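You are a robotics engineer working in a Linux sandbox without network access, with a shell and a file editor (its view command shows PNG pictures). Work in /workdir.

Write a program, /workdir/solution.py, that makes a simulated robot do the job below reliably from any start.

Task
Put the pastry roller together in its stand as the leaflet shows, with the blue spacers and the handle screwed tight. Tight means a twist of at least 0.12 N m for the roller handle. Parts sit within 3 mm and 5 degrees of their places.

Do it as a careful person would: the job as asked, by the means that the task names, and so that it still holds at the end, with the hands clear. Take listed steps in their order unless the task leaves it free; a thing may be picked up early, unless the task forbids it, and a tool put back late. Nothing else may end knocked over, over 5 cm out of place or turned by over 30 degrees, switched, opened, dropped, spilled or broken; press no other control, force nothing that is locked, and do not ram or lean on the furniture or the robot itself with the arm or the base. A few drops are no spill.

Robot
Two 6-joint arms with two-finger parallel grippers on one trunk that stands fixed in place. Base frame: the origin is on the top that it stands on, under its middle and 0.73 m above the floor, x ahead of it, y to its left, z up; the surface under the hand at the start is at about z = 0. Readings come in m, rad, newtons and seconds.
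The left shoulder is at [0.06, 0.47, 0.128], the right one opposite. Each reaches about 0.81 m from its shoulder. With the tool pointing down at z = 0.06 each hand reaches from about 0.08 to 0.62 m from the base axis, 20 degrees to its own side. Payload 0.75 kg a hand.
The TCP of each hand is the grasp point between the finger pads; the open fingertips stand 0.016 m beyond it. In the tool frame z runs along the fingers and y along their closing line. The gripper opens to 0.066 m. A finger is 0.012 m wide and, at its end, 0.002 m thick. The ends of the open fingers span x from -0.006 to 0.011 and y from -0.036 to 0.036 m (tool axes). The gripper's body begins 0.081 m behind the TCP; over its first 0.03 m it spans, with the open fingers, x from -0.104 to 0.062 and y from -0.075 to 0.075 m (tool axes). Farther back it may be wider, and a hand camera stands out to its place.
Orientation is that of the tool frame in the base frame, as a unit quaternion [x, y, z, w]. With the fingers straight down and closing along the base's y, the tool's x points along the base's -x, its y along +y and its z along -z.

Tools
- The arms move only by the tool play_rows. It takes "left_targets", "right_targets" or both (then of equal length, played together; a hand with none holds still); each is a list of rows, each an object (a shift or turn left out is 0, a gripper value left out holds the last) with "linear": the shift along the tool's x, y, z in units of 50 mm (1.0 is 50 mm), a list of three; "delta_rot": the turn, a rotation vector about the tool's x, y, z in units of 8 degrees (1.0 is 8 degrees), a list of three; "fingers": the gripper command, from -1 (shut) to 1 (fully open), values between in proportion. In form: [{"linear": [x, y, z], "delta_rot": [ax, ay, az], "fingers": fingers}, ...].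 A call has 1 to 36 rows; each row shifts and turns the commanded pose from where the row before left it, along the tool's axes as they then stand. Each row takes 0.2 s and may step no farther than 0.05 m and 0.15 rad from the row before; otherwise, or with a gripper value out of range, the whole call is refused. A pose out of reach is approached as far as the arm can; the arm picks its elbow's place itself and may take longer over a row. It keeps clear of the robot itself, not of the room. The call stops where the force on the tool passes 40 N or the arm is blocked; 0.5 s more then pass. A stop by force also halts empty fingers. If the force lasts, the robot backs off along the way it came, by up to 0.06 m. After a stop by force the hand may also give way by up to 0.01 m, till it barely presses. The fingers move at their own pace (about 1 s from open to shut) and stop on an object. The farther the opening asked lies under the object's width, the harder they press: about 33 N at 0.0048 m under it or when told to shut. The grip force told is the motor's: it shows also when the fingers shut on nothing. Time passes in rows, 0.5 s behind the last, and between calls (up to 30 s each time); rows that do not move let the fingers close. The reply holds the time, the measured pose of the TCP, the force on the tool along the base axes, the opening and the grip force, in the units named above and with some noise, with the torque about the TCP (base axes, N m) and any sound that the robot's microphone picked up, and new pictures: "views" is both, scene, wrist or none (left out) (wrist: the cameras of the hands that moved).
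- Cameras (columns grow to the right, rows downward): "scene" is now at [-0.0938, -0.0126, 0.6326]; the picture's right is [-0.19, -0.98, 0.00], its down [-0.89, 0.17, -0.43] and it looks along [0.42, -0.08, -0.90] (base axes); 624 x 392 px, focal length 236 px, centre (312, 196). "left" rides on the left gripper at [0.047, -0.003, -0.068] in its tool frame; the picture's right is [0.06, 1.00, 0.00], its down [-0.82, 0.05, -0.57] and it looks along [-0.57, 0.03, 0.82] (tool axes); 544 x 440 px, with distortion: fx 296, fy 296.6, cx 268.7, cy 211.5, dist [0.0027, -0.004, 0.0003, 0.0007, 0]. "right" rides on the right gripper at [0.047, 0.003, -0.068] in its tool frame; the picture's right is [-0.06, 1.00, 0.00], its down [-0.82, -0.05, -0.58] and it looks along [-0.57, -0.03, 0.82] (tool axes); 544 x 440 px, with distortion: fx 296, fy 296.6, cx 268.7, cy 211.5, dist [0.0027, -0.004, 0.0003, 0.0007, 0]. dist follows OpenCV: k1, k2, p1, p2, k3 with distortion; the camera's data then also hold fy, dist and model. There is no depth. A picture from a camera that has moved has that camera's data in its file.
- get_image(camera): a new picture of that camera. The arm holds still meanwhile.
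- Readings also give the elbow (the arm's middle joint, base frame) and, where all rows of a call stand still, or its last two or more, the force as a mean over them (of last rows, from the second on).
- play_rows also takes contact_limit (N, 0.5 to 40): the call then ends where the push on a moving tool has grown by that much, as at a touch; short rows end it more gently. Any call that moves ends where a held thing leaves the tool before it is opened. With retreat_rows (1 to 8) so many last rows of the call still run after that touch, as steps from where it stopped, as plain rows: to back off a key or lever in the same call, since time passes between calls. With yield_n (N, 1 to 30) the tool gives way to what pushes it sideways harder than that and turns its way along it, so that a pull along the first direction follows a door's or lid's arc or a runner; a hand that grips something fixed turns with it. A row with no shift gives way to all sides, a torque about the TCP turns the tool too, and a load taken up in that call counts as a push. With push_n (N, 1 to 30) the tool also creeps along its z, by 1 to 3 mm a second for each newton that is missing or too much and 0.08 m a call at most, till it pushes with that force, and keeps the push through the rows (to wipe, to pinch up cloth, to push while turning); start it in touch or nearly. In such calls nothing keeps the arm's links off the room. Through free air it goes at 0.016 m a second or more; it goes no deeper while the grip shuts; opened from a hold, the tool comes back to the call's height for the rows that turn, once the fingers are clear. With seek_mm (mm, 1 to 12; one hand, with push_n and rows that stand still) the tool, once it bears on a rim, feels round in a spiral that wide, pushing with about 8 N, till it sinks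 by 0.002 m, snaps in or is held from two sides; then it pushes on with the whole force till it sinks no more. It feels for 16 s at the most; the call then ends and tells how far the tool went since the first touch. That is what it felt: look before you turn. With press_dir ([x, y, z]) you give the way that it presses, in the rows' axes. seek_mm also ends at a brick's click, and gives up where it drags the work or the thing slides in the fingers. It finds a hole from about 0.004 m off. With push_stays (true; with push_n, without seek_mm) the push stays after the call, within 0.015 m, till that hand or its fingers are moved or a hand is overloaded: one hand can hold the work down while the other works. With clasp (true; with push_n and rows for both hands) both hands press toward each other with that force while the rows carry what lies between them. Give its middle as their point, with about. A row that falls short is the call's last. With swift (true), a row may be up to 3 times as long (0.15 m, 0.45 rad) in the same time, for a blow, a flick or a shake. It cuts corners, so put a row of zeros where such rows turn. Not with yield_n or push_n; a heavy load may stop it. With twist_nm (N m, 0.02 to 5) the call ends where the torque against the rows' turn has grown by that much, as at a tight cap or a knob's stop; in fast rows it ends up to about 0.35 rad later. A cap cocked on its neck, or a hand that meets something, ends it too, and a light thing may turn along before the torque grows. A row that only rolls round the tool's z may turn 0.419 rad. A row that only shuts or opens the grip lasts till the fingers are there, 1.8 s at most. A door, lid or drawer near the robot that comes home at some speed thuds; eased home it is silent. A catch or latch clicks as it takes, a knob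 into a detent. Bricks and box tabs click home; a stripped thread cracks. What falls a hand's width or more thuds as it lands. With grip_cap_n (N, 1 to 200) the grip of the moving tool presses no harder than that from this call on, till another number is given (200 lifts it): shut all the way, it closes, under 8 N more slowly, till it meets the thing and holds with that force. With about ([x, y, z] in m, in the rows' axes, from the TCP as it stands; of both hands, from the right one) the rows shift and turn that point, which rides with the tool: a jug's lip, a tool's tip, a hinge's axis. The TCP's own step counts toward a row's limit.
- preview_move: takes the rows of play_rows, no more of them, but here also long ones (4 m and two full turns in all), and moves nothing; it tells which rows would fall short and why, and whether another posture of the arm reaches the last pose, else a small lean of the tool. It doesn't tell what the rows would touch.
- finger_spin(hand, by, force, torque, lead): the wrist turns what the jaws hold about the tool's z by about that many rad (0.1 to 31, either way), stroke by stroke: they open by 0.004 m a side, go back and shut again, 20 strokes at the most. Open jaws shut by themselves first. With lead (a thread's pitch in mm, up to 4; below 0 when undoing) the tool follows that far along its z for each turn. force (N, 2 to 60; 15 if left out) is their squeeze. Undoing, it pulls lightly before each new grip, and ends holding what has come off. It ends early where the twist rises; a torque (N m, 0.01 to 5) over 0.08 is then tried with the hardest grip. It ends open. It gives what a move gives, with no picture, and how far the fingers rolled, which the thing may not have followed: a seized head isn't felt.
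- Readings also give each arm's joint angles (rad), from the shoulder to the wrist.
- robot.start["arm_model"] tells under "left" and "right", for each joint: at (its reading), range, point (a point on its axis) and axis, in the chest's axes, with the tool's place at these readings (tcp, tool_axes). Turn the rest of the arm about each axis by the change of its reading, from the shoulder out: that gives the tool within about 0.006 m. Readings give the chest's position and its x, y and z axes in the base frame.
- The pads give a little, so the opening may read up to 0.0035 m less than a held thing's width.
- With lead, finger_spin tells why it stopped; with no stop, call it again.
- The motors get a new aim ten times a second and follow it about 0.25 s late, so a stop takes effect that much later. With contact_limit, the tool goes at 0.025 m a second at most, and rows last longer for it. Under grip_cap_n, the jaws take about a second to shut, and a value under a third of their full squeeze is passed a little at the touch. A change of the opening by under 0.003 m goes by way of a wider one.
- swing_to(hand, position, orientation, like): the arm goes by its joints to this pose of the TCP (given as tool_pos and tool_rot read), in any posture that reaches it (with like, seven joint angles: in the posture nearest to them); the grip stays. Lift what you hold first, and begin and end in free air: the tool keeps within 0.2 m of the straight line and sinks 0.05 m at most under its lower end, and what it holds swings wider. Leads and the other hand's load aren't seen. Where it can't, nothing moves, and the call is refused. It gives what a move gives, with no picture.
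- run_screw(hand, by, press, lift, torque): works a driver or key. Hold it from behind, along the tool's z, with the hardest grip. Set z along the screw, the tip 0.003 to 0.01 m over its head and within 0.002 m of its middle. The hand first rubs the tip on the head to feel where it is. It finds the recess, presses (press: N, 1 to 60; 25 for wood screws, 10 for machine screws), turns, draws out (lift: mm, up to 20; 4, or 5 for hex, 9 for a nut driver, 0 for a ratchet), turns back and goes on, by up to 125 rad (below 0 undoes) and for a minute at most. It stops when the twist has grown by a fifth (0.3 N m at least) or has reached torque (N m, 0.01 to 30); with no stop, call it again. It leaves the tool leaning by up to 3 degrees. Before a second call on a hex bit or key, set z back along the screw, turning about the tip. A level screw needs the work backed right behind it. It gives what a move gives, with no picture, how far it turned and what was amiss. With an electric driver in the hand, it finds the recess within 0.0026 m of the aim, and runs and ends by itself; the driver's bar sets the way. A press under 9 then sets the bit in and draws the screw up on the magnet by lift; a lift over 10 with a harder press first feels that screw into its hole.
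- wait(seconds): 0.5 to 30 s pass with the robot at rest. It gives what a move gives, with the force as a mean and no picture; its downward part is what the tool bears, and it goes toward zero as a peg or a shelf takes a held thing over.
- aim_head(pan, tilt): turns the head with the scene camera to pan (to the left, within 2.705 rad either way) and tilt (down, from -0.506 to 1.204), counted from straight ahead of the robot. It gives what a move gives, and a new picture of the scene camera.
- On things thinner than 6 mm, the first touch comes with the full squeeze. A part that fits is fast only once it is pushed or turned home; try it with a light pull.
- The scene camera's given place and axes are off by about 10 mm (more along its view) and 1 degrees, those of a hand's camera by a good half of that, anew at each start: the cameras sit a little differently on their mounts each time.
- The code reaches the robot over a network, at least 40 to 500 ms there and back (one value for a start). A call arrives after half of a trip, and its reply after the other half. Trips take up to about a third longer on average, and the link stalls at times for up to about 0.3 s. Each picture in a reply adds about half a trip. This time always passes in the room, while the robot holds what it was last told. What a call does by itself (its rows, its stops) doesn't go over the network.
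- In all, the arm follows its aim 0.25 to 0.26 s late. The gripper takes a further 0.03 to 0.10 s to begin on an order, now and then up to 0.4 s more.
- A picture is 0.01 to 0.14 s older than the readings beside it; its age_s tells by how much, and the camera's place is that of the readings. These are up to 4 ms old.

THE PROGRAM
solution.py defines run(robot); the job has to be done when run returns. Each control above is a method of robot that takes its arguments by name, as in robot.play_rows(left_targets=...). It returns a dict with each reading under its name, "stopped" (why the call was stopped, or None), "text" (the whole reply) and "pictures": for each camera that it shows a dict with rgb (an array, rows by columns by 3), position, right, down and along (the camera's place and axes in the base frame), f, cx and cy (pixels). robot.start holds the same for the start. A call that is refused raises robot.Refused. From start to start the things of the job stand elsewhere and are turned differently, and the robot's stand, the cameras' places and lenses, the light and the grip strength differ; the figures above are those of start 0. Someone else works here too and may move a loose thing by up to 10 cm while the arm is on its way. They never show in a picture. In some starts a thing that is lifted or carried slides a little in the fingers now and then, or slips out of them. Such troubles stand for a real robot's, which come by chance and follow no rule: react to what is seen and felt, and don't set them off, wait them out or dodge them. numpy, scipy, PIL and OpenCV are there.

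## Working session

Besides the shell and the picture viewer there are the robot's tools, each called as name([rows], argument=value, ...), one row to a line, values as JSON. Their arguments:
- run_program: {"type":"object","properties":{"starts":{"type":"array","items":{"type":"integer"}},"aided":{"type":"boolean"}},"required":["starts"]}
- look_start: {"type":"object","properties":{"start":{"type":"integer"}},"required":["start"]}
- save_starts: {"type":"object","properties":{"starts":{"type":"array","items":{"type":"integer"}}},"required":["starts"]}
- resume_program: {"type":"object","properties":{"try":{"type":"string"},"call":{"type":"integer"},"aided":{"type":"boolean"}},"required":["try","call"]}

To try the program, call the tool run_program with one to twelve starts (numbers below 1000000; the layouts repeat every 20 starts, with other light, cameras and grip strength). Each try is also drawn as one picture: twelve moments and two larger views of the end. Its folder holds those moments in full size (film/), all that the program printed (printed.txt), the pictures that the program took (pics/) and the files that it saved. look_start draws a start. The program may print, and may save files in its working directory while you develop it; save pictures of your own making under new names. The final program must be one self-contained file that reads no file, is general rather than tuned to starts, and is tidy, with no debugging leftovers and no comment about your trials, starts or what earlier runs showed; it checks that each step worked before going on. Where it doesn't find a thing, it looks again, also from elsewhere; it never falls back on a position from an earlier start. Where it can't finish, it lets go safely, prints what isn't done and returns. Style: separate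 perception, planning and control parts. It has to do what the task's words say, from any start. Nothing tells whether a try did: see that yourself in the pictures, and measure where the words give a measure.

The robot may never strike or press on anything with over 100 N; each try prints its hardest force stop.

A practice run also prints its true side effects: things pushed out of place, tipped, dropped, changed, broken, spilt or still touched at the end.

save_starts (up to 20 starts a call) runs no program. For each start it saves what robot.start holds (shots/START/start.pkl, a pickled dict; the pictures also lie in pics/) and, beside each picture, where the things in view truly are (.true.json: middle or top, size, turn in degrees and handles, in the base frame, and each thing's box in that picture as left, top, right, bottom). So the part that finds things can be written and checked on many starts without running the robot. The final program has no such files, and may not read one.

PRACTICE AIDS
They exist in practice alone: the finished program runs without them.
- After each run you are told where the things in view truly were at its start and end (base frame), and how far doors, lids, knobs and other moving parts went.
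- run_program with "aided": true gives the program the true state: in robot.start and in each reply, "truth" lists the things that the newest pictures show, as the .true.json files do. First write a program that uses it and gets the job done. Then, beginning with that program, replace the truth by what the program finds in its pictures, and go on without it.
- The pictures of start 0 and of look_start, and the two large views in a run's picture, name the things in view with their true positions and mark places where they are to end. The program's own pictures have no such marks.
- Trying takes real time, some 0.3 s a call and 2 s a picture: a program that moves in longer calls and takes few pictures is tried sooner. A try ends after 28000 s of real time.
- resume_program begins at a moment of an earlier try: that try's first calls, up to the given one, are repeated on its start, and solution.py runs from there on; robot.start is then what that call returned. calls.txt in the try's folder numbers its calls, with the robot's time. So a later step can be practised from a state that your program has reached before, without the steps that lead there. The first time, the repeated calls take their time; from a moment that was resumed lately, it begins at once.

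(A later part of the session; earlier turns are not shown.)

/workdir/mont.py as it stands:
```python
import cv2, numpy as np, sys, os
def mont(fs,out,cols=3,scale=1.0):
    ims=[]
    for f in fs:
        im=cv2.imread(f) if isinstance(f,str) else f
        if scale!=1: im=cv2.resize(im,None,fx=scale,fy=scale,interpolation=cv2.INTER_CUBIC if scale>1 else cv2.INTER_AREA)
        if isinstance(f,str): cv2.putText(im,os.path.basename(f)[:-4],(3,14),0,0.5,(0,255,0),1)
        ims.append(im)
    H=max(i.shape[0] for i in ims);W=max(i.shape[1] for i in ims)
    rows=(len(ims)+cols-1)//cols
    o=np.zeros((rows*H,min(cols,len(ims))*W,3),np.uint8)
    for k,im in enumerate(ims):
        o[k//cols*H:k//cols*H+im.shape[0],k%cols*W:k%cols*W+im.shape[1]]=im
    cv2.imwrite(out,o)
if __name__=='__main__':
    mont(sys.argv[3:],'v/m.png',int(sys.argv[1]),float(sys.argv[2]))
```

```bash
cd /workdir && cat src/e_job.py
```

```text
# ======================================================================================
# The job
# ======================================================================================

HIGH_TOUR, LOW_TOUR = (0.24, 0.28), (0.06, 0.12)
# Where a part is offered to its entry, try by try: millimetres off in x and y, and degrees turned.
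OFFERS = ((0, 0, 0), (0, 0, 0), (1.5, 0, 8), (-1.5, 0, -8), (0, 1.5, 0), (0, -1.5, 0))
# The fingers' gaps round the handle. Shut all the way, they would squeeze it out as they turn it.
FREE_GAP, SPINNING_GAP, TIGHTENING_GAP = 44 * MM, 22.5 * MM, 18 * MM
TIGHT = 0.12  # N m


class Job:
    def __init__(self, robot):
        self.robot, self.random = robot, np.random.default_rng(0)
        self.arms = [Arm(robot, name) for name in ("left", "right")]
        self.bench = None
        self.head_error = np.eye(4)
        self.screwed, self.tight = 0.0, False

    # ---- Getting about

    def arm_of(self, linkage):
        return next(arm for arm in self.arms if arm.linkage is linkage)

    def go(self, arm, q, gap=None, margin=12 * MM):
        route = plan_route(self.bench, arm.linkage, arm.q, q, max(arm.gap, gap or 0), arm.load, margin)
        arm.follow(route, gap=gap)

    def park(self, but=None):
        for arm in self.arms:
            if arm is not but and np.abs(arm.q - park_posture(arm.linkage)).max() > 0.15:
                self.go(arm, park_posture(arm.linkage), margin=25 * MM)

    def travel(self, arm, q, **options):
        """Takes an arm to a posture; the bench is for one arm at a time."""
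        self.park(but=arm)
        self.go(arm, q, **options)

    # ---- Looking

    def overview(self, glance=0.0):
        """A picture from the head, turned aside by up to the angle glance."""
        pan, tilt = (0, 1.0) + self.random.uniform(-glance, glance, 2)
        view = View(self.robot.aim_head(pan=float(pan), tilt=float(tilt))["pictures"]["scene"])
        view.pose = view.pose @ self.head_error
        return view

    def tour(self, arm, heights, count):
        postures, views = tour_postures(self.bench, arm.linkage, heights, count, self.random), []
        for q in postures[::-1 if arm.q[5] > 0 else 1]:
            self.travel(arm, q, gap=FULL_GAP, margin=25 * MM)
            views.append(arm.look())
        return views

    def find_bench(self):
        """Takes the arms out of the head's sight and finds the board. Returns the view of it."""
        for arm in self.arms:
            up = straight_line(arm.linkage, arm.hand, shift(z=max(0, 0.26 - arm.hand[Z, 3])) @ arm.hand)
            arm.follow(np.vstack([up, joint_line(up[-1], park_posture(arm.linkage))]), gap=FULL_GAP)
        fixed = [Thing(ARM_BASE, shift(*arm.linkage.shoulder[:2])) for arm in self.arms]
        for glance in (0, 0.1, 0.15, 0.2):
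            view = self.overview(glance)
            board = Chart(view).board()
            if board:
                self.bench = Bench(board, fixed + [Thing(MAST, shift())])
                return view
        raise Setback("the board is not in sight")

    def survey(self):
        """Maps the bench, and learns from the things on it where the hands and cameras truly are."""
        views = [self.find_bench()]
        bench, head = self.bench, views[0].pose
        take_stock(bench, views)
        for arm in self.arms:
            high = self.tour(arm, HIGH_TOUR, 6)
            views += high
            jaws = find_jaws(high)
            calibrate(views, landmarks_of(bench), (45, 15, 0))
            take_stock(bench, views)
            if not bench.stand or not bench.of(AXLE):
                raise Setback("the stand and the axle are not both in sight")
            views += self.tour(arm, LOW_TOUR, 4)
            agreement = calibrate(views, landmarks_of(bench), (15, 0))
            dbg('calibrated', jaws, agreement, six(arm.linkage.mount @ nudge(arm.linkage.errors[14:]) @ arm.linkage.jaws), arm.linkage.errors * 1000)
            if jaws < 0.8 or agreement < 0.6:
                raise Setback(f"the {arm.name} hand's pictures do not agree with each other")
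        self.head_error = self.head_error @ inv(head) @ views[0].pose
        bench.fixed.append(Thing(CUP, shift(*bench.of(AXLE)[0].pose[:2, 3], BOARD_TOP)))

    def look_around(self, thorough):
        """Maps the bench anew from the head, and if that is not enough, from the hands too."""
        views = [self.overview(0.1 * thorough)]
        take_stock(self.bench, views)
        if thorough or not self.bench.complete:
            for arm in self.arms:
                views += self.tour(arm, HIGH_TOUR, 4)
            take_stock(self.bench, views)
        if not self.bench.stand:
            raise Setback("the stand is not in sight")

    # ---- Taking and leaving things

    def reach_for(self, arm, thing, grasp):
        """Brings the open fingers round a thing. False if it turns out to lie otherwise than known."""
        gap = HOLDS[thing.shape].width + TAKING_PLAY
        self.travel(arm, arm.linkage.joints(drawn_back(thing.pose @ grasp)), gap=gap)
        if not still_there(self.bench, thing, arm.look()):
            return False
        arm.slide(drawn_back(thing.pose @ grasp, 0.06), 10 * MM)
        if not still_there(self.bench, thing, arm.look()):
            arm.slide(drawn_back(arm.hand))
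            return False
        arm.settle(thing.pose @ grasp, across=1.2 * MM, height=MM)
        return True

    def take(self, arm, thing):
        arm.grip(0)
        arm.load = in_fingers(thing, arm.hand)
        dbg('gap', arm.gap * 1000, arm.reading('grip_force'))
        if not arm.holding:
            self.let_go(arm, TAKING_PLAY)
            raise Setback(f"the fingers did not get the {thing.shape.name}")
        self.bench.loose.remove(thing)
        arm.slide(shift(z=45 * MM) @ arm.hand, 10 * MM)
        find_load(arm.load, arm.look())

    def let_go(self, arm, play=LEAVING_PLAY):
        gap, arm.load = max(arm.gap, HOLDS[arm.load.shape].width) + play, None
        arm.grip(gap)
        arm.slide(drawn_back(arm.hand), 12 * MM)

    def put_down(self, arm):
        load = arm.load
        place = plan_standing(self.bench, arm.linkage, load)[1]
        hand = place @ inv(load.pose)
        self.travel(arm, arm.linkage.joints(shift(z=45 * MM) @ hand))
        arm.slide(shift(z=-2 * MM) @ hand, 6 * MM, free=False)
        self.bench.loose.append(Thing(load.shape, place))
        self.let_go(arm)

    def fetch(self, shape):
        """Picks up a part for mounting. One that lies badly for that is first stood up elsewhere."""
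        for _ in range(8):
            postures = {arm.linkage: arm.q for arm in self.arms}
            thing, linkage, grasp, direct = plan_fetch(self.bench, postures, shape)
            arm = self.arm_of(linkage)
            dbg('fetch', shape.name, arm.name, direct, thing.middle * 1000, 'tilt', 180 - tilt_of(grasp) / DEG, linkage.joints(thing.pose @ grasp))
            if self.reach_for(arm, thing, grasp):
                self.take(arm, thing)
                if direct:
                    return arm
                self.put_down(arm)
        raise Setback(f"the {shape.name} could not be taken")

    # ---- Mounting a part

    def line_up(self, arm, looks):
        """Sees the load and the entry in the same pictures. Returns the load's pose at the entry."""
        bench, load, views = self.bench, arm.load, []
        cost, entry = plan_mounting(bench, arm.linkage, load)
        if np.isinf(cost):
            raise Setback(f"the {load.shape.name} cannot be mounted as it is held")
        turned = inv(bench.entry) @ entry
        sides = entry @ shift(z=APPROACH) @ inv(load.pose) @ beside(load)
        for hand in sorted(sides, key=lambda hand: norm((hand - arm.hand)[:3, 3]))[:looks]:
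            self.travel(arm, arm.linkage.joints(hand))
            views.append(arm.look())
            find_load(load, views[-1])
        track_stand(bench, views, 20 * MM)
        return frame((bench.entry @ turned)[:3, :3], find_entry(bench, views))

    def lower(self, arm, entry):
        """Leads the load down from the entry in growing steps. False if it does not go in."""
        load = arm.load

        def hand_at(depth):
            return entry @ shift(z=-depth) @ inv(load.pose)

        def reached():
            return -(inv(entry) @ arm.hand @ load.pose)[Z, 3]

        arm.slide(hand_at(-APPROACH))
        find_load(load, arm.look())
        planned = plan_depth(self.bench, arm.linkage, load, entry)
        end, enough = (planned, 12 * MM) if load.shape.bore else (planned + 4 * MM, planned - 6.5 * MM)
        with suppress(Stopped):
            arm.settle(hand_at(-4 * MM), load.pose[:3, 3])
            for depth in [step * MM for step in (3, 8, 16, 30, 60) if (step + 3) * MM < end] + [end]:
                arm.slide(hand_at(depth), 2 * MM + depth / 15, free=False)
                dbg('down', depth * 1000, six(inv(entry) @ arm.hand @ load.pose), arm.reading('contact_force'))
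                if depth - reached() > 6.5 * MM:
                    break
        if arm.holding and reached() < enough:
            with suppress(Setback):
                find_load(load, arm.look())
            if reached() < enough:
                arm.slide(hand_at(-APPROACH), 6 * MM)
                return False
        return True

    def add_part(self):
        """Does the leaflet's next step, and sees that the part sits where it should."""
        bench = self.bench
        arm = self.fetch(LEAFLET[len(bench.built)][0])
        shape = arm.load.shape
        for attempt, (x, y, angle) in enumerate(OFFERS):
            entry = self.line_up(arm, 2 if attempt or shape is HANDLE else 1)
            if self.lower(arm, entry @ shift(x * MM, y * MM) @ turn(Z, angle * DEG)):
                break
        else:
            raise Setback(f"the {shape.name} does not go into its place")
        part = Thing(shape, frame(entry[:3, :3], bench.seat[:3, 3]))
        self.let_go(arm)
        self.inspect(arm, part)
        bench.built.append(part)

    def inspect(self, arm, part):
        """Looks whether a part is in its place, if need be from more than one side."""
        if in_place(self.bench, part, arm.look()):
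            return
        for hand in arm.hand @ shift(y=np.array([30, -30]) * MM, z=-20 * MM):
            arm.slide(hand, gap=FULL_GAP)
            if in_place(self.bench, part, arm.look()):
                return
        raise Setback(f"the {part.shape.name} is not in its place")

    # ---- Screwing the handle down

    def straddle(self, arm, tilt, near):
        """Centres the open fingers on two flats of the handle, with the last joint near an angle."""
        handle = self.bench.built[-1]
        in_place(self.bench, handle, arm.look())
        q = spin_posture(arm.linkage, handle, tilt)
        q[5] = near + wrap(q[5] - near, 60 * DEG)
        if abs(q[5] - arm.q[5]) > 0.05:
            arm.roll(q[5] - arm.q[5])
        arm.settle(arm.linkage.hand(q), across=1.2 * MM, tries=4)

    def run_down(self, arm):
        """Spins the handle on with a light grip, slowly near the thread's end, until it resists."""
        handle, flats = self.bench.built[-1], arm.q[5]
        for _ in range(2 * THREAD_TURNS + 2):
            free = THREAD_TURNS * 2 * np.pi - 0.45 - self.screwed
            stroke, pace = (min(free, 270 * DEG), 0.4) if free > 0.1 else (120 * DEG, 0.08)
            start = -stroke / 2 + wrap(flats + stroke / 2, 60 * DEG)
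            arm.roll(start - arm.q[5], gap=FREE_GAP)
            try:
                arm.roll(stroke, pace, SPINNING_GAP, twist_nm=TIGHT)
            except Stopped:
                return arm.grip(FREE_GAP)
            finally:
                flats = arm.q[5]
                self.screwed += flats - start
                handle.pose = handle.pose @ turn(Z, start - flats) @ shift(z=(start - flats) * THREAD_PITCH / 2 / np.pi)
                dbg('stroke', self.screwed / 2 / np.pi, arm.twist, arm.gap * 1000, arm.hand[:3, 3] * 1000)
        arm.grip(FREE_GAP)
        raise Setback("the handle turns on without getting tight")

    def tighten(self, arm):
        """Turns on in small steps with a firm grip, until the twist is well over the one asked."""
        arm.roll(-0.2)
        arm.roll(0.2, 0.05)
        friction, twists = max(arm.twist, 0), [0, 0]
        for gap in (SPINNING_GAP, TIGHTENING_GAP):
            arm.grip(gap)
        prised_open = arm.gap + 0.8 * MM
        with suppress(Stopped):
            while len(twists) < 22 and twists[-1] < 2.7 * TIGHT and arm.gap < prised_open:
                arm.roll(2 * DEG)
                twists.append(arm.twist - friction)
        self.tight = np.mean(sorted(twists)[-2:]) > 1.6 * TIGHT
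        dbg('tighten', friction, np.array(twists), arm.gap * 1000, arm.reading('grip_force'))
        arm.grip(FREE_GAP)

    def screw_handle(self):
        handle = self.bench.built[-1]
        linkage, tilt = plan_spin([arm.linkage for arm in self.arms], handle)
        arm = self.arm_of(linkage)
        self.travel(arm, linkage.joints(drawn_back(linkage.hand(spin_posture(linkage, handle, tilt)))), gap=FULL_GAP)
        self.inspect(arm, handle)
        arm.slide(linkage.hand(spin_posture(linkage, handle, tilt)), 10 * MM)
        home = arm.q[5]
        try:
            self.straddle(arm, tilt, home)
            for _ in range(6):
                if not self.tight:
                    self.run_down(arm)
                    self.straddle(arm, tilt, home)
                    self.tighten(arm)
        finally:
            arm.roll(home - arm.q[5], gap=FULL_GAP)
            arm.slide(drawn_back(arm.hand), 10 * MM)
        if not self.tight:
            raise Setback("the handle does not get tight")
        handle.pose[Z, 3] = self.bench.stand.pose[Z, 3] + LEAFLET[-1][1] - THREAD_TURNS * THREAD_PITCH
        self.inspect(arm, handle)

    # ---- The whole

    def clear_hands(self):
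        """Puts down what a hand still holds, and takes both arms away."""
        for arm in self.arms:
            if arm.holding:
                self.put_down(arm)
            arm.load = None
        self.park()

    def persist(self, step, tries=6):
        """Does a step; after a setback it clears the hands, looks around and tries again."""
        for attempt in range(tries):
            try:
                if attempt and self.bench:
                    self.clear_hands()
                    if step != self.survey:
                        self.look_around(thorough=attempt > 1)
                return step()
            except (Setback, self.robot.Refused) as setback:
                dbg('SETBACK', setback)
                if attempt == tries - 1:
                    raise
                print(f"Trying again, as {setback}.")

    def work(self):
        self.persist(self.survey, 3)
        for _ in LEAFLET:
            self.persist(self.add_part)
        self.persist(self.screw_handle, 3)

    def undone(self):
        built = len(self.bench.built) if self.bench else 0
        steps = [f"mounting the {shape.name}" for shape, _ in LEAFLET[built:]]
        return steps + ["tightening the handle"] * (not self.tight)


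def run(robot):
    job = Job(robot)
    try:
        job.work()
        print("The pastry roller is put together, and its handle is tight.")
    except (Setback, robot.Refused) as setback:
        print(f"Giving up, as {setback}. Not done: {', '.join(job.undone()) or 'the last check'}.")
    if job.bench:
        job.clear_hands()
```

```bash
cd /workdir && cat src/d_control.py src/z_dev.py rp.py
```

```text
# ======================================================================================
# Control
# ======================================================================================

def row(six=np.zeros(6), gap=None):
    """One row of play_rows: a shift and a turn in the tool's axes, and the fingers' opening."""
    order = {"linear": (six[:3] / 0.05).tolist(), "delta_rot": (six[3:] / (8 * DEG)).tolist()}
    if gap is not None:
        order["fingers"] = float(np.clip(2 * gap / FULL_GAP - 1, -1, 1))
    return order


class Arm:
    """Drives one soft arm in joint space, aiming each joint past its sag and its friction."""

    def __init__(self, robot, name):
        self.robot, self.name, self.reply = robot, name, robot.start
        camera = View(robot.start["pictures"][name]).pose
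        self.linkage = Linkage(robot.start["arm_model"][name], robot.start["chest position"],
                               inv(self.read_pose) @ camera)
        self.aim, self.aim_known = self.q - self.lag(self.q), False
        self.trim = np.zeros((2, 6))  # learnt extra lag of each joint, going down and going up
        self.load = None  # the held thing, posed in the hand's frame

    def reading(self, name):
        return np.array(self.reply[f"{self.name}_{name}"])

    @property
    def read_pose(self):
        return frame(Rotation.from_quat(self.reading("tool_rot")).as_matrix(), self.reading("tool_pos"))

    @property
    def q(self):
        return self.linkage.read_joints(self.read_pose)

    @property
    def hand(self):
        return self.linkage.hand(self.q)

    @property
    def gap(self):
        return float(self.reading("finger_gap"))

    @property
    def holding(self):
        return bool(self.load) and -4 * MM < self.gap - HOLDS[self.load.shape].width < 1.5 * MM

    @property
    def twist(self):
        """The torque with which the hand turns clockwise, seen from behind."""
        return -self.reading("torque") @ self.read_pose[:3, Z]

    def lag(self, q, way=0):
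        """How far beyond its aim each joint comes to rest after moving this way."""
        reach = self.linkage.levers(q)[0]
        sag = np.array([0, 2 + 38 * reach, 7, 0, 0, 0])
        friction = np.array([2, 4 + 27 * reach, 11, 4, 6, 4])
        return (sag - friction * way) / 1000

    def send(self, rows, **options):
        for start in range(0, len(rows), 36):
            self.reply = self.robot.play_rows(**{f"{self.name}_targets": rows[start:start + 36]}, **options)
            if self.reply["stopped"]:
                self.aim, self.aim_known = self.q - self.lag(self.q), False
                raise Stopped(self.reply["stopped"])

    def anchor(self):
        """Orders the present posture in absolute terms, after which the aim is known exactly."""
        aim = self.q - self.lag(self.q)
        pose = self.linkage.read_pose(aim)
        with suppress(self.robot.Refused):
            self.reply = self.robot.swing_to(
                hand=self.name, position=pose[:3, 3].tolist(),
                orientation=Rotation.from_matrix(pose[:3, :3]).as_quat().tolist(),
                like=np.insert(aim * self.linkage.signs, 2, 0).tolist())
            self.aim, self.aim_known = aim, not self.reply["stopped"]

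    def play(self, aims, gap=None, **options):
        """Sends rows that lead through the aimed postures, the first one setting the fingers."""
        rows, last = [], self.linkage.read_pose(self.aim)
        for aim in aims:
            six = as_six(inv(last) @ self.linkage.read_pose(aim))
            count = int(max(norm(six[:3]) / 0.045, norm(six[3:]) / 0.14)) + 1
            for pose in self.linkage.read_pose(np.linspace(self.aim, aim, count + 1)[1:]):
                rows.append(row(as_six(inv(last) @ pose), None if rows else gap))
                last = pose
            self.aim = aim
        self.send(rows, **options)

    def aims_for(self, path):
        """The aims that make the joints pass through these postures; unmoved joints keep theirs."""
        aims, aim, held, way = [], self.aim, path[0], np.zeros(6)
        for q in path[1:]:
            moving = (np.abs(q - held) > 0.0015) | ((q - held) * way > 0)
            way, held = np.where(moving, np.sign(q - held), way), np.where(moving, q, held)
            aim = np.where(moving, q - self.lag(q, way) - np.where(way > 0, *self.trim[::-1]), aim)
            aims.append(aim)
        return aims, way

    def paced(self, path, pace):
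        """The path resampled to one posture a row, at most pace apart, easing in and out."""
        poses = self.linkage.read_pose(path)
        six = as_six(inv(poses[:-1]) @ poses[1:])
        rows = np.r_[0, np.cumsum(np.maximum(norm(six[:, :3], axis=1) / pace,
                                             norm(six[:, 3:], axis=1) / 0.12) + 1e-9)]
        steps = np.r_[0, 0.5, np.ones(max(int(rows[-1]), 1)), 0.5, 0.2]
        moments = np.cumsum(steps) * rows[-1] / steps.sum()
        return np.stack([np.interp(moments, rows, joint) for joint in path.T], 1)

    def follow(self, path, pace=0.03, free=True, **options):
        """Moves through the postures; in free air it learns from where the joints end up."""
        if not self.aim_known:
            self.anchor()
        path = self.paced(path, pace) if pace else path
        aims, way = self.aims_for(path)
        self.play(aims + aims[-1:], **options)
        if free and self.aim_known:
            slid = np.nonzero((path[-1] - path[-4:][0]) * way > 0.012)[0]
            miss = np.clip(self.q - path[-1], -0.015, 0.015)
            self.trim[(way[slid] > 0).astype(int), slid] += 0.7 * miss[slid]

    def slide(self, goal, pace=0.015, **options):
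        """Moves the hand to a pose along a straight line."""
        path = straight_line(self.linkage, self.hand, goal)
        if self.linkage.freedom(path[-1]) < min(-0.15, self.linkage.freedom(path[0])):
            raise Setback("the place is out of the arm's reach")
        self.follow(path, pace, **options)

    def stiff_wrist(self, goal, point):
        """The posture that brings a point of the hand to its goal by the three big joints alone."""
        q, wanted = self.q, apply(goal, point[None])[0]
        for _ in range(3):
            places = apply(self.linkage.hand(q + 1e-5 * np.eye(4, 6, -1)), point[None])[:, 0]
            q[:3] += np.linalg.solve((places[1:] - places[0]).T / 1e-5, wanted - places[0])
        return q

    def settle(self, goal, point=PINCH, across=0.8 * MM, height=2 * MM, tries=12):
        """Brings a point of the hand close to its goal. Stuck joints get a short run-up."""
        for attempt in range(tries):
            miss = (apply(self.hand, point[None]) - apply(goal, point[None]))[0]
            q, target = self.q, self.linkage.joints(goal)
            if np.abs(target - q)[3:].max() > 0.014 + 0.001 * attempt:
                redo = np.abs(target - q) > (0.002, 0.002, 0.002, 0.007, 0.007, 0.007)
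            elif max(norm(miss[:2]) / across, abs(miss[Z]) / height) > 1 + 0.1 * attempt:
                target = self.stiff_wrist(goal, point)
                redo = np.abs(target - q) > np.r_[1.2 * across, np.full(2, min(2 * across, height)), 1, 1, 1]
                redo[np.abs(target - q).argmax()] = True
            else:
                break
            target = np.where(redo, target, q)
            run_up = redo * np.array([0.014, 0.014, 0.014, 0.02, 0.02, 0.02])
            self.follow(np.vstack([q, target - np.outer([1, 1, 0.6, 0.25, 0], run_up)]), pace=None)
        dbg('settle', attempt, (apply(self.hand, point[None]) - apply(goal, point[None]))[0] * 1000)

    def roll(self, angle, pace=0.4, gap=None, **options):
        """Turns the last joint alone, once the fingers have come to the gap."""
        count = int(abs(angle) / pace) + 1
        step = np.eye(6)[5] * angle / count
        self.aim = self.aim + count * step
        self.send([row(gap=gap)] * (gap is not None) + [row(step)] * count, **options)

    def grip(self, gap):
        self.send([row(gap=gap)])

    def look(self):
        self.send([row()], views="wrist")
        view = View(self.reply["pictures"][self.name])
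        tool = frame((view.pose @ inv(self.linkage.mount))[:3, :3], self.reading("tool_pos"))
        return view.ride(self.linkage, self.linkage.read_joints(tool), self.gap)




# ---- dev only
import pickle as _pk, time as _tm, traceback as _tb, os as _os
np.set_printoptions(precision=2, suppress=True, linewidth=200)
def _pack(r):
    r=dict(r)
    if 'pictures' in r: r['pictures']={c:dict(p,rgb=cv2.imencode('.png',p['rgb'])[1]) for c,p in r['pictures'].items()}
    return r
def _unpack(r):
    r=dict(r)
    if 'pictures' in r: r['pictures']={c:dict(p,rgb=cv2.imdecode(p['rgb'],1)) for c,p in r['pictures'].items()}
    return r
class Rec:
    def __init__(s,robot): s.r=robot;s.start=robot.start;s.Refused=robot.Refused;s.log=[('start',{},_pack(robot.start))]
    def __getattr__(s,n):
        def f(**kw):
            try: t=_tm.time();r=getattr(s.r,n)(**kw);r['real']=_tm.time()-t
            except s.Refused as e:
                s.log.append((n,kw,{'refused':str(e)}));raise
            s.log.append((n,kw,_pack(r)))
            if r.get('stopped'): dbg('STOPPED',r['stopped'])
            for l in r.get('text','').split('\n'):
                if 'sound' in l or 'heard' in l: dbg('SOUND',l)
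            return r
        return f
_REC=[None];_LINES=[]
def dbg(*a):
    l=f'[{len(_REC[0].log)-1 if _REC[0] else 0}] '+' '.join(f'{x:.2f}' if isinstance(x,(float,np.floating)) else str(x) for x in a)
    _LINES.append(l)
    if _os.environ.get('DEVPRINT'): print(l)
class _P(_pk.Pickler):
    def persistent_id(s,o):
        if isinstance(o,Rec): return ('robot',)
        if isinstance(o,type) and globals().get(o.__name__) is o: return ('g',o.__name__)
        if isinstance(o,Shape):
            for k,v in globals().items():
                if v is o: return ('g',k)
    def reducer_override(s,o):
        if globals().get(type(o).__name__) is type(o):
            d=dict(o.__dict__)
            import copyreg
            return (copyreg._reconstructor,(type(o),object,None),d)
        return NotImplemented
def checkpoint(job,name):
    if _REC[0] and not _os.environ.get('OFFLINE'):
        n=len(_REC[0].log)-1;_P(open(f'ck_{n}.pkl','wb')).dump(job);dbg('CHECKPOINT',name)
def restore(path):
    _REC[0].log=_pk.load(open(_os.path.dirname(path)+'/log.pkl','rb'))[:int(path.split('_')[-1][:-4])+1]
    class U(_pk.Unpickler):
        def persistent_load(s,p): return _REC[0] if p[0]=='robot' else globals()[p[1]]
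    return U(open(path,'rb')).load()
def six(pose): return as_six(pose) * np.repeat([1000, 1 / DEG], 3)
_persist=Job.persist
def _p(job,step,*a):
    _persist(job,step,*a);checkpoint(job,step.__name__+' %d real %.0f t %.0f'%(len(job.bench.built),_tm.time()-_T0,max(a.reply['t'] for a in job.arms)))
    if _REC[0] and not _os.environ.get('OFFLINE'): open('dbg.txt','w').write('\n'.join(_LINES)+'\n')
Job.persist=_p
_T0=_tm.time()
def carry_on(job):
    while len(job.bench.built)<len(LEAFLET): job.persist(job.add_part)
    job.persist(job.screw_handle,3);job.clear_hands()
_run=run
def run(robot):
    rec=_REC[0]=Rec(robot);t=_tm.time();c=_tm.process_time()
    try: _run(rec)
    except Exception: print(_tb.format_exc()[-250:]);_LINES.append(_tb.format_exc())
    finally:
        import resource;print('real %.0f cpu %.0f mem %.0f'%(_tm.time()-t,_tm.process_time()-c,resource.getrusage(0).ru_maxrss/1000))
        _pk.dump(rec.log,open('log.pkl','wb'));open('dbg.txt','w').write('\n'.join(_LINES)+'\n')
"""offline helpers: replay of logs, overlays"""
import pickle,glob,sys,os
os.environ.setdefault('DEVPRINT','1')
import lib
from lib import *
from mont import mont
def load(n,k=0):
    return pickle.load(open(folder(n,k)+'/log.pkl','rb'))
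def folder(n,k=0):
    return f'/workdir/runs/{int(n):03d}_start{k}' if k else sorted(glob.glob(f'/workdir/runs/{int(n):03d}_*'))[0]
class Stop(BaseException): pass
class Replay:
    class Refused(Exception): pass
    def __init__(s,log,upto=None): s.log=log;s.i=0;s.start=lib._unpack(log[0][2]);s.upto=upto or len(log)
    def __getattr__(s,n):
        def f(**kw):
            s.i+=1
            if s.i>=s.upto: raise Stop('end')
            name,k,r=s.log[s.i]
            if name!=n or k.get('views')!=kw.get('views'): raise Stop(f'diverged at {s.i}: {n} vs {name}')
            if 'refused' in r: raise s.Refused(r['refused'])
            return lib._unpack(r)
        return f
def overlay(view,things,scale=2,others=(),crop=None,gain=1):
    im=cv2.resize(np.clip(view.image[...,::-1]*float(gain),0,255).astype(np.uint8),None,fx=scale,fy=scale,interpolation=cv2.INTER_CUBIC)
    for t in things:
        o=Outline(view,t,others)
        for p,m in zip(o.pixels,o.matched()):
            cv2.circle(im,tuple((((p+.5)*scale-.5)*16).astype(int)),16,(0,255,0) if m else (0,0,255),-1,cv2.LINE_AA,4)
    if crop is not None:
        x,y,w,h=[int(c*scale) for c in crop];im=cv2.copyMakeBorder(im,h,h,w,w,cv2.BORDER_CONSTANT)[y+h-h//2:y+h+h//2,x+w-w//2:x+w+w//2]
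    return im
def truth(log):
    T={}
    for n,k,r in log:
        for t in r.get('truth',[]) or []:
            T[(t['name'],tuple(np.round(t['centre'],3)))]=t
    return list(T.values())
def at(n,ck,k=0):
    """job restored at a checkpoint, and a function giving the view of any call"""
    log=load(n,k);d=folder(n,k)
    os.environ['OFFLINE']='1';R=Replay(log);R.i=ck;rec=lib._REC[0]=lib.Rec(R);rec.log=list(log[:ck+1])
    job=lib.restore(f'{d}/ck_{ck}.pkl')
    def view(i):
        r=lib._unpack(log[i][2]);(c,p),=r['pictures'].items();v=View(p)
        if c=='scene': v.pose=job.scene.pose;return v
        a=job.arms[c=='right'];tool=frame((v.pose @ inv(a.linkage.mount))[:3, :3], r[c+"_tool_pos"])
        return v.ride(a.linkage,a.linkage.read_joints(tool),r[c+'_finger_gap'])
    return job,view,log
def unroll(v,pose,z0,z1,half=18,s=10):
    """picture resampled on the plane through the axis that faces the camera; mm grid ticks"""
    eye=(inv(pose)@v.pose)[:3,3];u=unit(np.cross(UP,eye))
    a,z=np.meshgrid(np.arange(-half,half,1/s),np.arange(z1,z0,-1/s))
    P=apply(pose,(a[...,None]*u+z[...,None]*UP)*MM)
    im=cv2.remap(np.ascontiguousarray(v.image[...,::-1]).astype(np.uint8),v.pixels(P).astype(np.float32),None,cv2.INTER_CUBIC)
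    for k in range(z0,z1):
        y=int((z1-k)*s);cv2.line(im,(0,y),(14 if k%5==0 else 6,y),(255,0,0),1)
        if k%5==0: cv2.putText(im,str(k),(14,y+4),0,.35,(255,0,0),1)
    for k in range(-half,half):
        x=int((k+half)*s);cv2.line(im,(x,0),(x,14 if k%5==0 else 6),(255,0,0),1)
    def circ(r,h,col=(0,255,0)):
        t=np.arange(0,360,8)*DEG;p=np.c_[r*np.cos(t),r*np.sin(t),np.full(len(t),h)]*MM;n=np.cross(u,UP)
        p=eye+(p-eye)*(-(eye@n)/((p-eye)@n))[:,None]
        for q in p/MM: cv2.circle(im,(int((q@u+half)*s),int((z1-q[2])*s)),1,col,-1)
    return im,circ
def topview(v,pose,z,half=14,s=16,gain=1):
    """picture resampled on the plane z (mm) of a pose; circ draws circles"""
    eye=(inv(pose)@v.pose)[:3,3]/MM
    x,y=np.meshgrid(np.arange(-half,half,1/s),np.arange(half,-half,-1/s))
    P=apply(pose,np.dstack([x,y,np.full(x.shape,z)])*MM)
    im=cv2.remap(np.ascontiguousarray(v.image[...,::-1]).astype(np.uint8),v.pixels(P).astype(np.float32),None,cv2.INTER_CUBIC)
    im=np.clip(im*float(gain),0,255).astype(np.uint8)
    def circ(r,h,col=(0,255,0)):
        t=np.arange(0,360,15)*DEG;p=np.c_[r*np.cos(t),r*np.sin(t),np.full(len(t),h)]
        p=eye+(p-eye)*(z-eye[2])/(h-eye[2])
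        for q in p: cv2.circle(im,(int((q[0]+half)*s),int((half-q[1])*s)),1,col,-1)
    return im,circ
def aims_of(log,arms,i0,i1=None):
    """per call: arm, aims of all rows, q before, q after (from rows; re-anchored at swings)"""
    out=[];P={a.name:a.linkage.read_pose(a.aim) for a in arms};L={a.name:a.linkage for a in arms}
    def q(r,n): return L[n].read_joints(frame(Rotation.from_quat(r[n+'_tool_rot']).as_matrix(),r[n+'_tool_pos']))
    last=log[i0][2]
    for i in range(i0+1,i1 or len(log)):
        n,k,r=log[i]
        if 'left_tool_pos' not in r: continue
        if n=='swing_to': P[k['hand']]=frame(Rotation.from_quat(k['orientation']).as_matrix(),k['position'])
        for h in P:
            if h+'_targets' in k:
                A=[L[h].read_joints(P[h])]
                for row in k[h+'_targets']:
                    P[h]=P[h]@nudge(np.r_[np.array(row.get('linear',[0,0,0]))*.05,np.array(row.get('delta_rot',[0,0,0]))*8*DEG]);A.append(L[h].read_joints(P[h]))
                out.append((i,h,np.array(A),q(last,h),q(r,h),np.delete(r[h+'_joint angles'],2)*L[h].signs))
        last=r
    return out
```

```bash
cd /workdir && sed -n 1,330p src/b_perception.py
```

```text
# ======================================================================================
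# Perception
# ======================================================================================

HEX_NORMALS = turn(Z, np.arange(6) * 60 * DEG)[:, :3, X]
UP = np.array([0.0, 0.0, 1.0])


def square_grid(reach, step):
    steps = np.linspace(-reach, reach, 2 * int(min(reach / step + 1, 60)) + 1)
    return np.stack(np.meshgrid(steps, steps), -1).reshape(-1, 2)


class View:
    """A picture, its lens, and the best known pose of its camera."""

    def __init__(self, picture):
        self.image = cv2.GaussianBlur(picture["rgb"].astype(np.float32), (0, 0), 0.7)
        self.focal = np.array([picture["f"], picture.get("fy", picture["f"])])
        self.centre = np.array([picture["cx"], picture["cy"]])
        self.lens = np.array(picture.get("dist", np.zeros(5)))
        axes = np.array([picture["right"], picture["down"], picture["along"]]).T
        self.pose = frame(Rotation.from_matrix(axes).as_matrix(), picture["position"])
        self.clear = np.ones(self.image.shape[:2], np.uint8)
        self.linkage = self.q = self.gap = None

    def ride(self, linkage, q, gap):
        """Places a hand camera's picture by its arm, and masks the fingers in it."""
        self.linkage, self.q, self.gap, self.pose = linkage, q, gap, linkage.camera(q)
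        self.clear[:] = 1
        for side in (1, -1):
            pixels = self.project(apply(linkage.jaws, finger_corners(gap, side)))
            for pair in zip(pixels, pixels[1:]):
                self.mask(np.concatenate(pair))
        return self

    def mask(self, pixels):
        hull = cv2.convexHull(pixels.round().astype(np.int32))
        cv2.fillConvexPoly(self.clear, hull, 0)
        cv2.polylines(self.clear, [hull], True, 0, 6)

    def cover(self, thing):
        """Masks a thing that the hand holds in front of the camera."""
        for part in thing.shape.sections:
            ends = np.vstack([rim_points(part, z, MM)[0] for z in (part.low, part.high)])
            self.mask(self.pixels(apply(thing.pose, ends)))

    def project(self, points):
        flat = np.clip(points[..., :2] / np.maximum(points[..., 2:], MM), -2, 2)
        x, y = flat[..., 0], flat[..., 1]
        square = x * x + y * y
        k1, k2, p1, p2, k3 = self.lens
        gain = 1 + square * (k1 + square * (k2 + square * k3))
        bent = np.stack([x * gain + 2 * p1 * x * y + p2 * (square + 2 * x * x),
                         y * gain + 2 * p2 * x * y + p1 * (square + 2 * y * y)], -1)
        return bent * self.focal + self.centre

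    def pixels(self, world_points):
        return self.project(apply(inv(self.pose), world_points))

    def shows(self, pixels):
        column, row = np.moveaxis(pixels.round().astype(int), -1, 0)
        rows, columns = self.clear.shape
        inside = (column >= 3) & (column < columns - 3) & (row >= 3) & (row < rows - 3)
        inside[inside] = self.clear[row[inside], column[inside]] > 0
        return inside

    def colours(self, pixels):
        return cv2.remap(self.image, pixels.astype(np.float32), None, cv2.INTER_LINEAR,
                         borderMode=cv2.BORDER_REPLICATE)

    def slopes(self, pixels, colour):
        """Image gradients in one colour direction, with strong edges levelled to unit length."""
        last = np.array(self.clear.shape[::-1]) - 1
        left, top = np.clip(pixels.min((0, 1)) - 5, 0, last).astype(int)
        right, bottom = np.clip(pixels.max((0, 1)) + 5, 0, last).astype(int)
        part = np.s_[top:bottom + 1, left:right + 1]
        channel = self.image[part] @ unit(np.float32(colour))
        across, down = cv2.Sobel(channel, -1, 1, 0), cv2.Sobel(channel, -1, 0, 1)
        gain = self.clear[part] / (np.hypot(across, down) + 24)
        slope = cv2.GaussianBlur(np.dstack([across * gain, down * gain]), (0, 0), 1.0)
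        return cv2.remap(slope, np.float32(pixels - (left, top)), None, cv2.INTER_LINEAR)


def first_hit(part, eye, rays, grow):
    """Where each ray enters a section, in lengths of the ray; infinite where it misses."""
    radius = part.radius + grow
    slabs = [(UP, part.low - grow, part.high + grow)]
    near, far = np.zeros(len(rays)), np.full(len(rays), np.inf)
    if part.hexagon:
        slabs += [(normal, -radius, radius) for normal in HEX_NORMALS[:3]]
    else:
        a, b = (rays[:, :2] ** 2).sum(1) + 1e-15, rays[:, :2] @ eye[:2]
        root = np.sqrt(np.maximum(b * b - a * (eye[:2] @ eye[:2] - radius ** 2), 0))
        near, far = np.maximum((-b - root) / a, 0), (-b + root) / a
    for normal, low, high in slabs:
        ends = (np.array([[low], [high]]) - eye @ normal) / (rays @ normal + 1e-15)
        near, far = np.maximum(near, ends.min(0)), np.minimum(far, ends.max(0))
    return np.where(near < far, near, np.inf)


def unhidden(view, points, things, grow):
    """Which points, given in the camera's frame, have none of the things in front of them."""
    free = np.ones(len(points), bool)
    for thing in things:
        camera = inv(thing.pose) @ view.pose
        for part in thing.shape.sections:
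            free &= first_hit(part, camera[:3, 3], points @ camera[:3, :3].T, grow) > 1
    return free


def rim_points(part, z, step):
    count = int(np.clip(2 * np.pi * part.radius / step, 18, 92)) | 1
    if part.hexagon:
        normals = np.repeat(HEX_NORMALS, count // 6, 0)
        along = np.tile((np.arange(count // 6) + 0.5) / (count // 6) - 0.5, 6)[:, None]
    else:
        normals, along = turn(Z, np.arange(count) * 2 * np.pi / count)[:, :3, X], 0
    tangents = np.cross(UP, normals)
    return part.radius * (normals + along * tangents) + z * UP, tangents


def flank_points(part, eye, step):
    away, bearing = max(norm(eye[:2]), 1e-6), np.arctan2(eye[Y], eye[X])
    seen = (part.high - part.low) * away / norm(eye - UP * (part.low + part.high) / 2)
    count = int(min(40, seen / step)) if away > 1.16 * part.radius else 0
    heights = np.linspace(part.low, part.high, 2 * count + 1)[1::2]
    if part.hexagon:
        angles, radius = (np.arange(6) + 0.5) * 60 * DEG, part.radius / np.cos(30 * DEG)
    else:
        angles = bearing + np.array([1, -1]) * np.arccos(min(part.radius / away, 1))
        radius = part.radius
    points = radius * turn(Z, angles)[:, None, :3, X] + heights[:, None] * UP
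    return points.reshape(-1, 3), UP


def edge_points(shape, eye, step):
    """Rows of point, tangent, inner point, colour and roughness on the edges seen from eye."""
    rows = []

    def add(points, tangents, inner, colour, rough=0.0, free=np.inf):
        """Adds an edge that counts where the ray to it runs free for that share of its length."""
        block = np.tile(np.concatenate([np.zeros(6), inner, colour, (rough, free)]), (len(points), 1))
        block[:, :3], block[:, 3:6] = points, tangents
        rows.append(block)

    for start, end, inner, colour in shape.lines:
        count = int(np.clip(norm(end - start) / step / 2, 4, 60))
        add(np.linspace(start, end, count + 2)[1:-1], unit(end - start), inner, colour)
    for part in shape.sections:
        for edge in (rim_points(part, part.low, step), rim_points(part, part.high, step),
                     flank_points(part, eye, step)):
            add(*edge, UP * (part.low + part.high) / 2, part.colour, part.rough)
    for rim in shape.rims:
        if eye[Z] > rim.high and rim.radius > 1.1 * step:
            add(*rim_points(rim, rim.high, step), UP * rim.high, rim.colour, rim.rough, 0.995)
    if shape.bore > 1.5 * step:
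        for z, other_z in np.array([(MM, shape.height - MM), (shape.height - MM, MM)]):
            points, tangents = rim_points(Section(shape.bore, z, z), z, step / 2)
            beyond = eye + (points - eye) * (other_z - eye[Z]) / (z - eye[Z])
            through = norm(beyond[:, :2], axis=1) < shape.bore
            add(points[through], tangents[through], UP * z, (0, 0, 0), free=0)
    edges = np.vstack(rows)
    for part in shape.sections:
        edges = edges[first_hit(part, eye, edges[:, :3] - eye, -0.02 * MM) >= edges[:, -1]]
    edges[:, 9:12] = unit(edges[:, 9:12])
    return edges[:, :-1]


class Outline:
    """The edges that a thing should show in a view, as pixels with outward normals."""

    def __init__(self, view, thing, others=(), whole=False):
        self.view, self.pose = view, inv(view.pose) @ thing.pose
        eye = inv(self.pose)[:3, 3]
        self.scale = view.focal[0] / norm(eye - UP * thing.shape.height / 2)
        rows = edge_points(thing.shape, eye, 3 / self.scale)
        ahead = apply(self.pose, rows[:, :3])
        keep = (ahead[:, Z] > 0.01) & (whole | view.shows(view.project(ahead)))
        keep &= unhidden(view, ahead, [other for other in others if other is not thing], MM)
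        self.share = keep.mean() if len(keep) else 0.0
        self.points, tangents, inner, self.colour, rough = np.hsplit(rows[keep], [3, 6, 9, 12])
        self.pixels = self.image_of(self.points)
        along = unit(self.image_of(self.points + 1e-5 * tangents) - self.pixels)
        inward = self.image_of(self.points + 0.01 * (inner - self.points)) - self.pixels
        self.normals = along[:, ::-1] * (1, -1)
        self.normals *= -np.sign((inward * self.normals).sum(1))[:, None]
        self.noise = np.hypot(0.45, rough[:, 0] * view.focal[0] / ahead[keep, Z])

    def image_of(self, points):
        return self.view.project(apply(self.pose, points))

    def response(self, shifts):
        """Mean agreement of the picture's edges with the outline, for each pixel shift."""
        total = np.zeros(len(shifts))
        for colour in np.unique(self.colour, axis=0):
            group = (self.colour == colour).all(1)
            places = shifts[:, None] + self.pixels[group]
            inward = [-np.einsum("spi,pi->sp", self.view.slopes(places, way), self.normals[group])
                      for way in ([colour] if colour.any() else [SHADE, WOOD])]
            total += (inward[0] if colour.any() else np.abs(inward).mean(0) - 0.1).sum(1)
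        return total / max(len(self.points), 12)

    def best_shift(self, reach):
        shifts = square_grid(reach, 1.5)
        score = self.response(shifts)
        return shifts[score.argmax()], score.max()

    def gaps(self, reach, moved=(0, 0)):
        """Pixels from each point to the nearby edge along its normal; NaN where there is none."""
        if not len(self.points):
            return np.zeros(0)
        steps = np.arange(-reach - 1, reach + 1.1, 0.5)
        start = self.pixels + moved
        profile = self.view.colours(start[:, None] + self.normals[:, None] * steps[:, None])
        change, steps = profile[:, :-2] - profile[:, 2:], steps[2:-2]
        strength = np.where(self.colour.any(1)[:, None], (change * self.colour[:, None]).sum(2),
                            norm(change, axis=2))
        before, here, after = strength[:, :-2], strength[:, 1:-1], strength[:, 2:]
        peaks = here * (here >= before) * (here > after) * (here > 3)
        best = np.arange(len(here)), (peaks * np.exp(-0.5 * (steps / (reach + 0.5)) ** 2)).argmax(1)
        bend = np.minimum(before[best] - 2 * here[best] + after[best], -1e-6)
        gap = steps[best[1]] + 0.25 * (before[best] - after[best]) / bend + self.normals @ moved
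        return np.where((peaks[best] > 0) & self.view.shows(start), gap, np.nan)

    def jacobian(self):
        """Pixels that each point moves along its normal as the thing shifts and turns."""
        moved = self.image_of(apply(nudge(1e-6 * np.eye(6)), self.points))
        return ((moved - self.pixels) * self.normals).sum(2).T / 1e-6

    def matched(self):
        return np.abs(self.gaps(4)) < 0.5 + 2 * self.noise


def edge_equations(jacobian, gaps, noise, step, tolerance):
    """Robust normal equations of one outline; blur may swell or shift it by a part of a pixel."""
    left = gaps - jacobian[:, :6] @ step
    weight = 1 / (noise ** 2 + tolerance ** 2) / (1 + (left / np.hypot(1.5 * noise, tolerance)) ** 2) ** 1.5
    matrix, vector = jacobian.T @ (weight[:, None] * jacobian), jacobian.T @ (weight * gaps)
    blur = matrix[:6, 6:] @ inv(matrix[6:, 6:] + np.eye(3))
    return matrix[:6, :6] - blur @ matrix[6:, :6], vector[:6] - blur @ vector[6:]


def adjust(sightings, place, deviations, reaches, others=(), search=0):
    """Finds the parameters with which the outlines of all (view, thing) sightings fit best.

    place(x) sets the poses of views and things; x is zero beforehand, give or take deviations.
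    With search, each outline first looks that many pixels around for its match.
    """
    def relative(x):
        place(x * deviations)
        return inv(np.array([v.pose for v, _ in sightings])) @ np.array([t.pose for _, t in sightings])

    x, free = np.zeros(len(deviations)), np.nonzero(deviations)[0]
    for reach in reaches:
        moved = [relative(x + 1e-3 * np.eye(len(x))[i]) for i in free]
        back = inv(relative(x))
        links = np.stack([as_six(back @ pose) / 1e-3 for pose in moved], -1)
        edges = []
        for (view, thing), link in zip(sightings, links):
            outline = Outline(view, thing, others, whole=search > 0)
            offset, score = outline.best_shift(search) if search else (np.zeros(2), 1)
            gaps = outline.gaps(reach, offset)
            seen = np.isfinite(gaps)
            if score > 0.3 and seen.sum() > 5:
                swell = np.hypot(0.3, 0.1 * MM * outline.scale)
                jacobian = np.c_[outline.jacobian(), np.full(len(gaps), swell), 0.12 * outline.normals]
                edges.append((link, jacobian[seen], gaps[seen], outline.noise[seen]))
        step = np.zeros(len(free))
        for tolerance in np.geomspace(max(search, reach / 2), reach / 6, 10 if search else 3):
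            matrix, vector = np.eye(len(free)), -x[free]
            for link, *edge in edges:
                block, pull = edge_equations(*edge, link @ step, tolerance)
                matrix, vector = matrix + link.T @ block @ link, vector + link.T @ pull
            step = np.linalg.solve(matrix, vector)
        x[free] += step
        search = 0
    place(x * deviations)


def placer(deviations):
    """The place function and the deviations for adjusting each key's pose by its own six."""
    starts = np.array([item.pose for item in deviations])

    def place(x):
        for item, pose in zip(deviations, starts @ nudge(x.reshape(-1, 6))):
            item.pose = pose
    return place, np.concatenate(list(deviations.values()))


def support(views, thing, others=()):
    """The share of a thing's visible outline that lies on edges of the pictures."""
    matched = np.concatenate([Outline(view, thing, others).matched() for view in views])
    return matched.sum() / max(len(matched), 20)


def hunt(thing, views, reach):
    """Slides a thing, level, to where the views match its outline best; returns how well they do."""
    outlines = [Outline(view, thing, whole=True) for view in views]
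    shifts = np.insert(square_grid(reach, 1.5 / outlines[0].scale), Z, 0, 1)
    score = np.zeros(len(shifts))
    for view, outline in zip(views, outlines):
        if len(outline.points):
            centre = apply(thing.pose, outline.points.mean(0))
            score += outline.response(view.pixels(centre + shifts) - view.pixels(centre))
    thing.pose = shift(*shifts[score.argmax()]) @ thing.pose
    return score.max() / len(views)


def find_flats(thing, views, others=(), doubt=np.inf):
    """Turns a six-sided thing so that its corners lie where the shading of its faces changes."""
    part = max(thing.shape.sections, key=lambda part: part.hexagon * (part.high - part.low))
    corners = turn(Z, (np.arange(360) + 30) * DEG)
    heights = np.linspace(part.low + 2 * MM, part.high - 3 * MM, 24)[:, None] * UP
    ridge = heights + (part.radius / np.cos(30 * DEG), 0, 0)
    evidence = np.zeros(60)
    for view in views:
        poses = inv(view.pose) @ thing.pose @ corners
        points = apply(poses, ridge + (MM, 0, 0))
        seen = (unit(points) * poses[:, None, :3, X]).sum(2) < -0.6 * norm(np.cross(unit(points), poses[0, :3, Z]), axis=2)
        seen &= view.shows(view.project(points))
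        seen[seen] = unhidden(view, points[seen], [thing, *others], 0.5 * MM)
        pixel = norm(points.mean((0, 1))) / view.focal[0]
        left, right = (np.log(view.colours(view.project(apply(poses, ridge + step))).sum(2) + 10)
                       for step in np.array([(-0.8, 1.4, 0), (-0.8, -1.4, 0)]) * pixel)
        change = np.abs(((left - right) * seen).sum(1)) / (seen.sum(1) + 4)
        evidence += change.reshape(6, 60).sum(0) * MM / pixel
    evidence = sum(weight * np.roll(evidence, step) for step, weight in enumerate((1, 2, 3, 2, 1), -2))
    turns = wrap(np.arange(60), 60) * DEG
    thing.pose = thing.pose @ turn(Z, turns[(evidence / (1 + (turns / doubt) ** 2)).argmax()])
```

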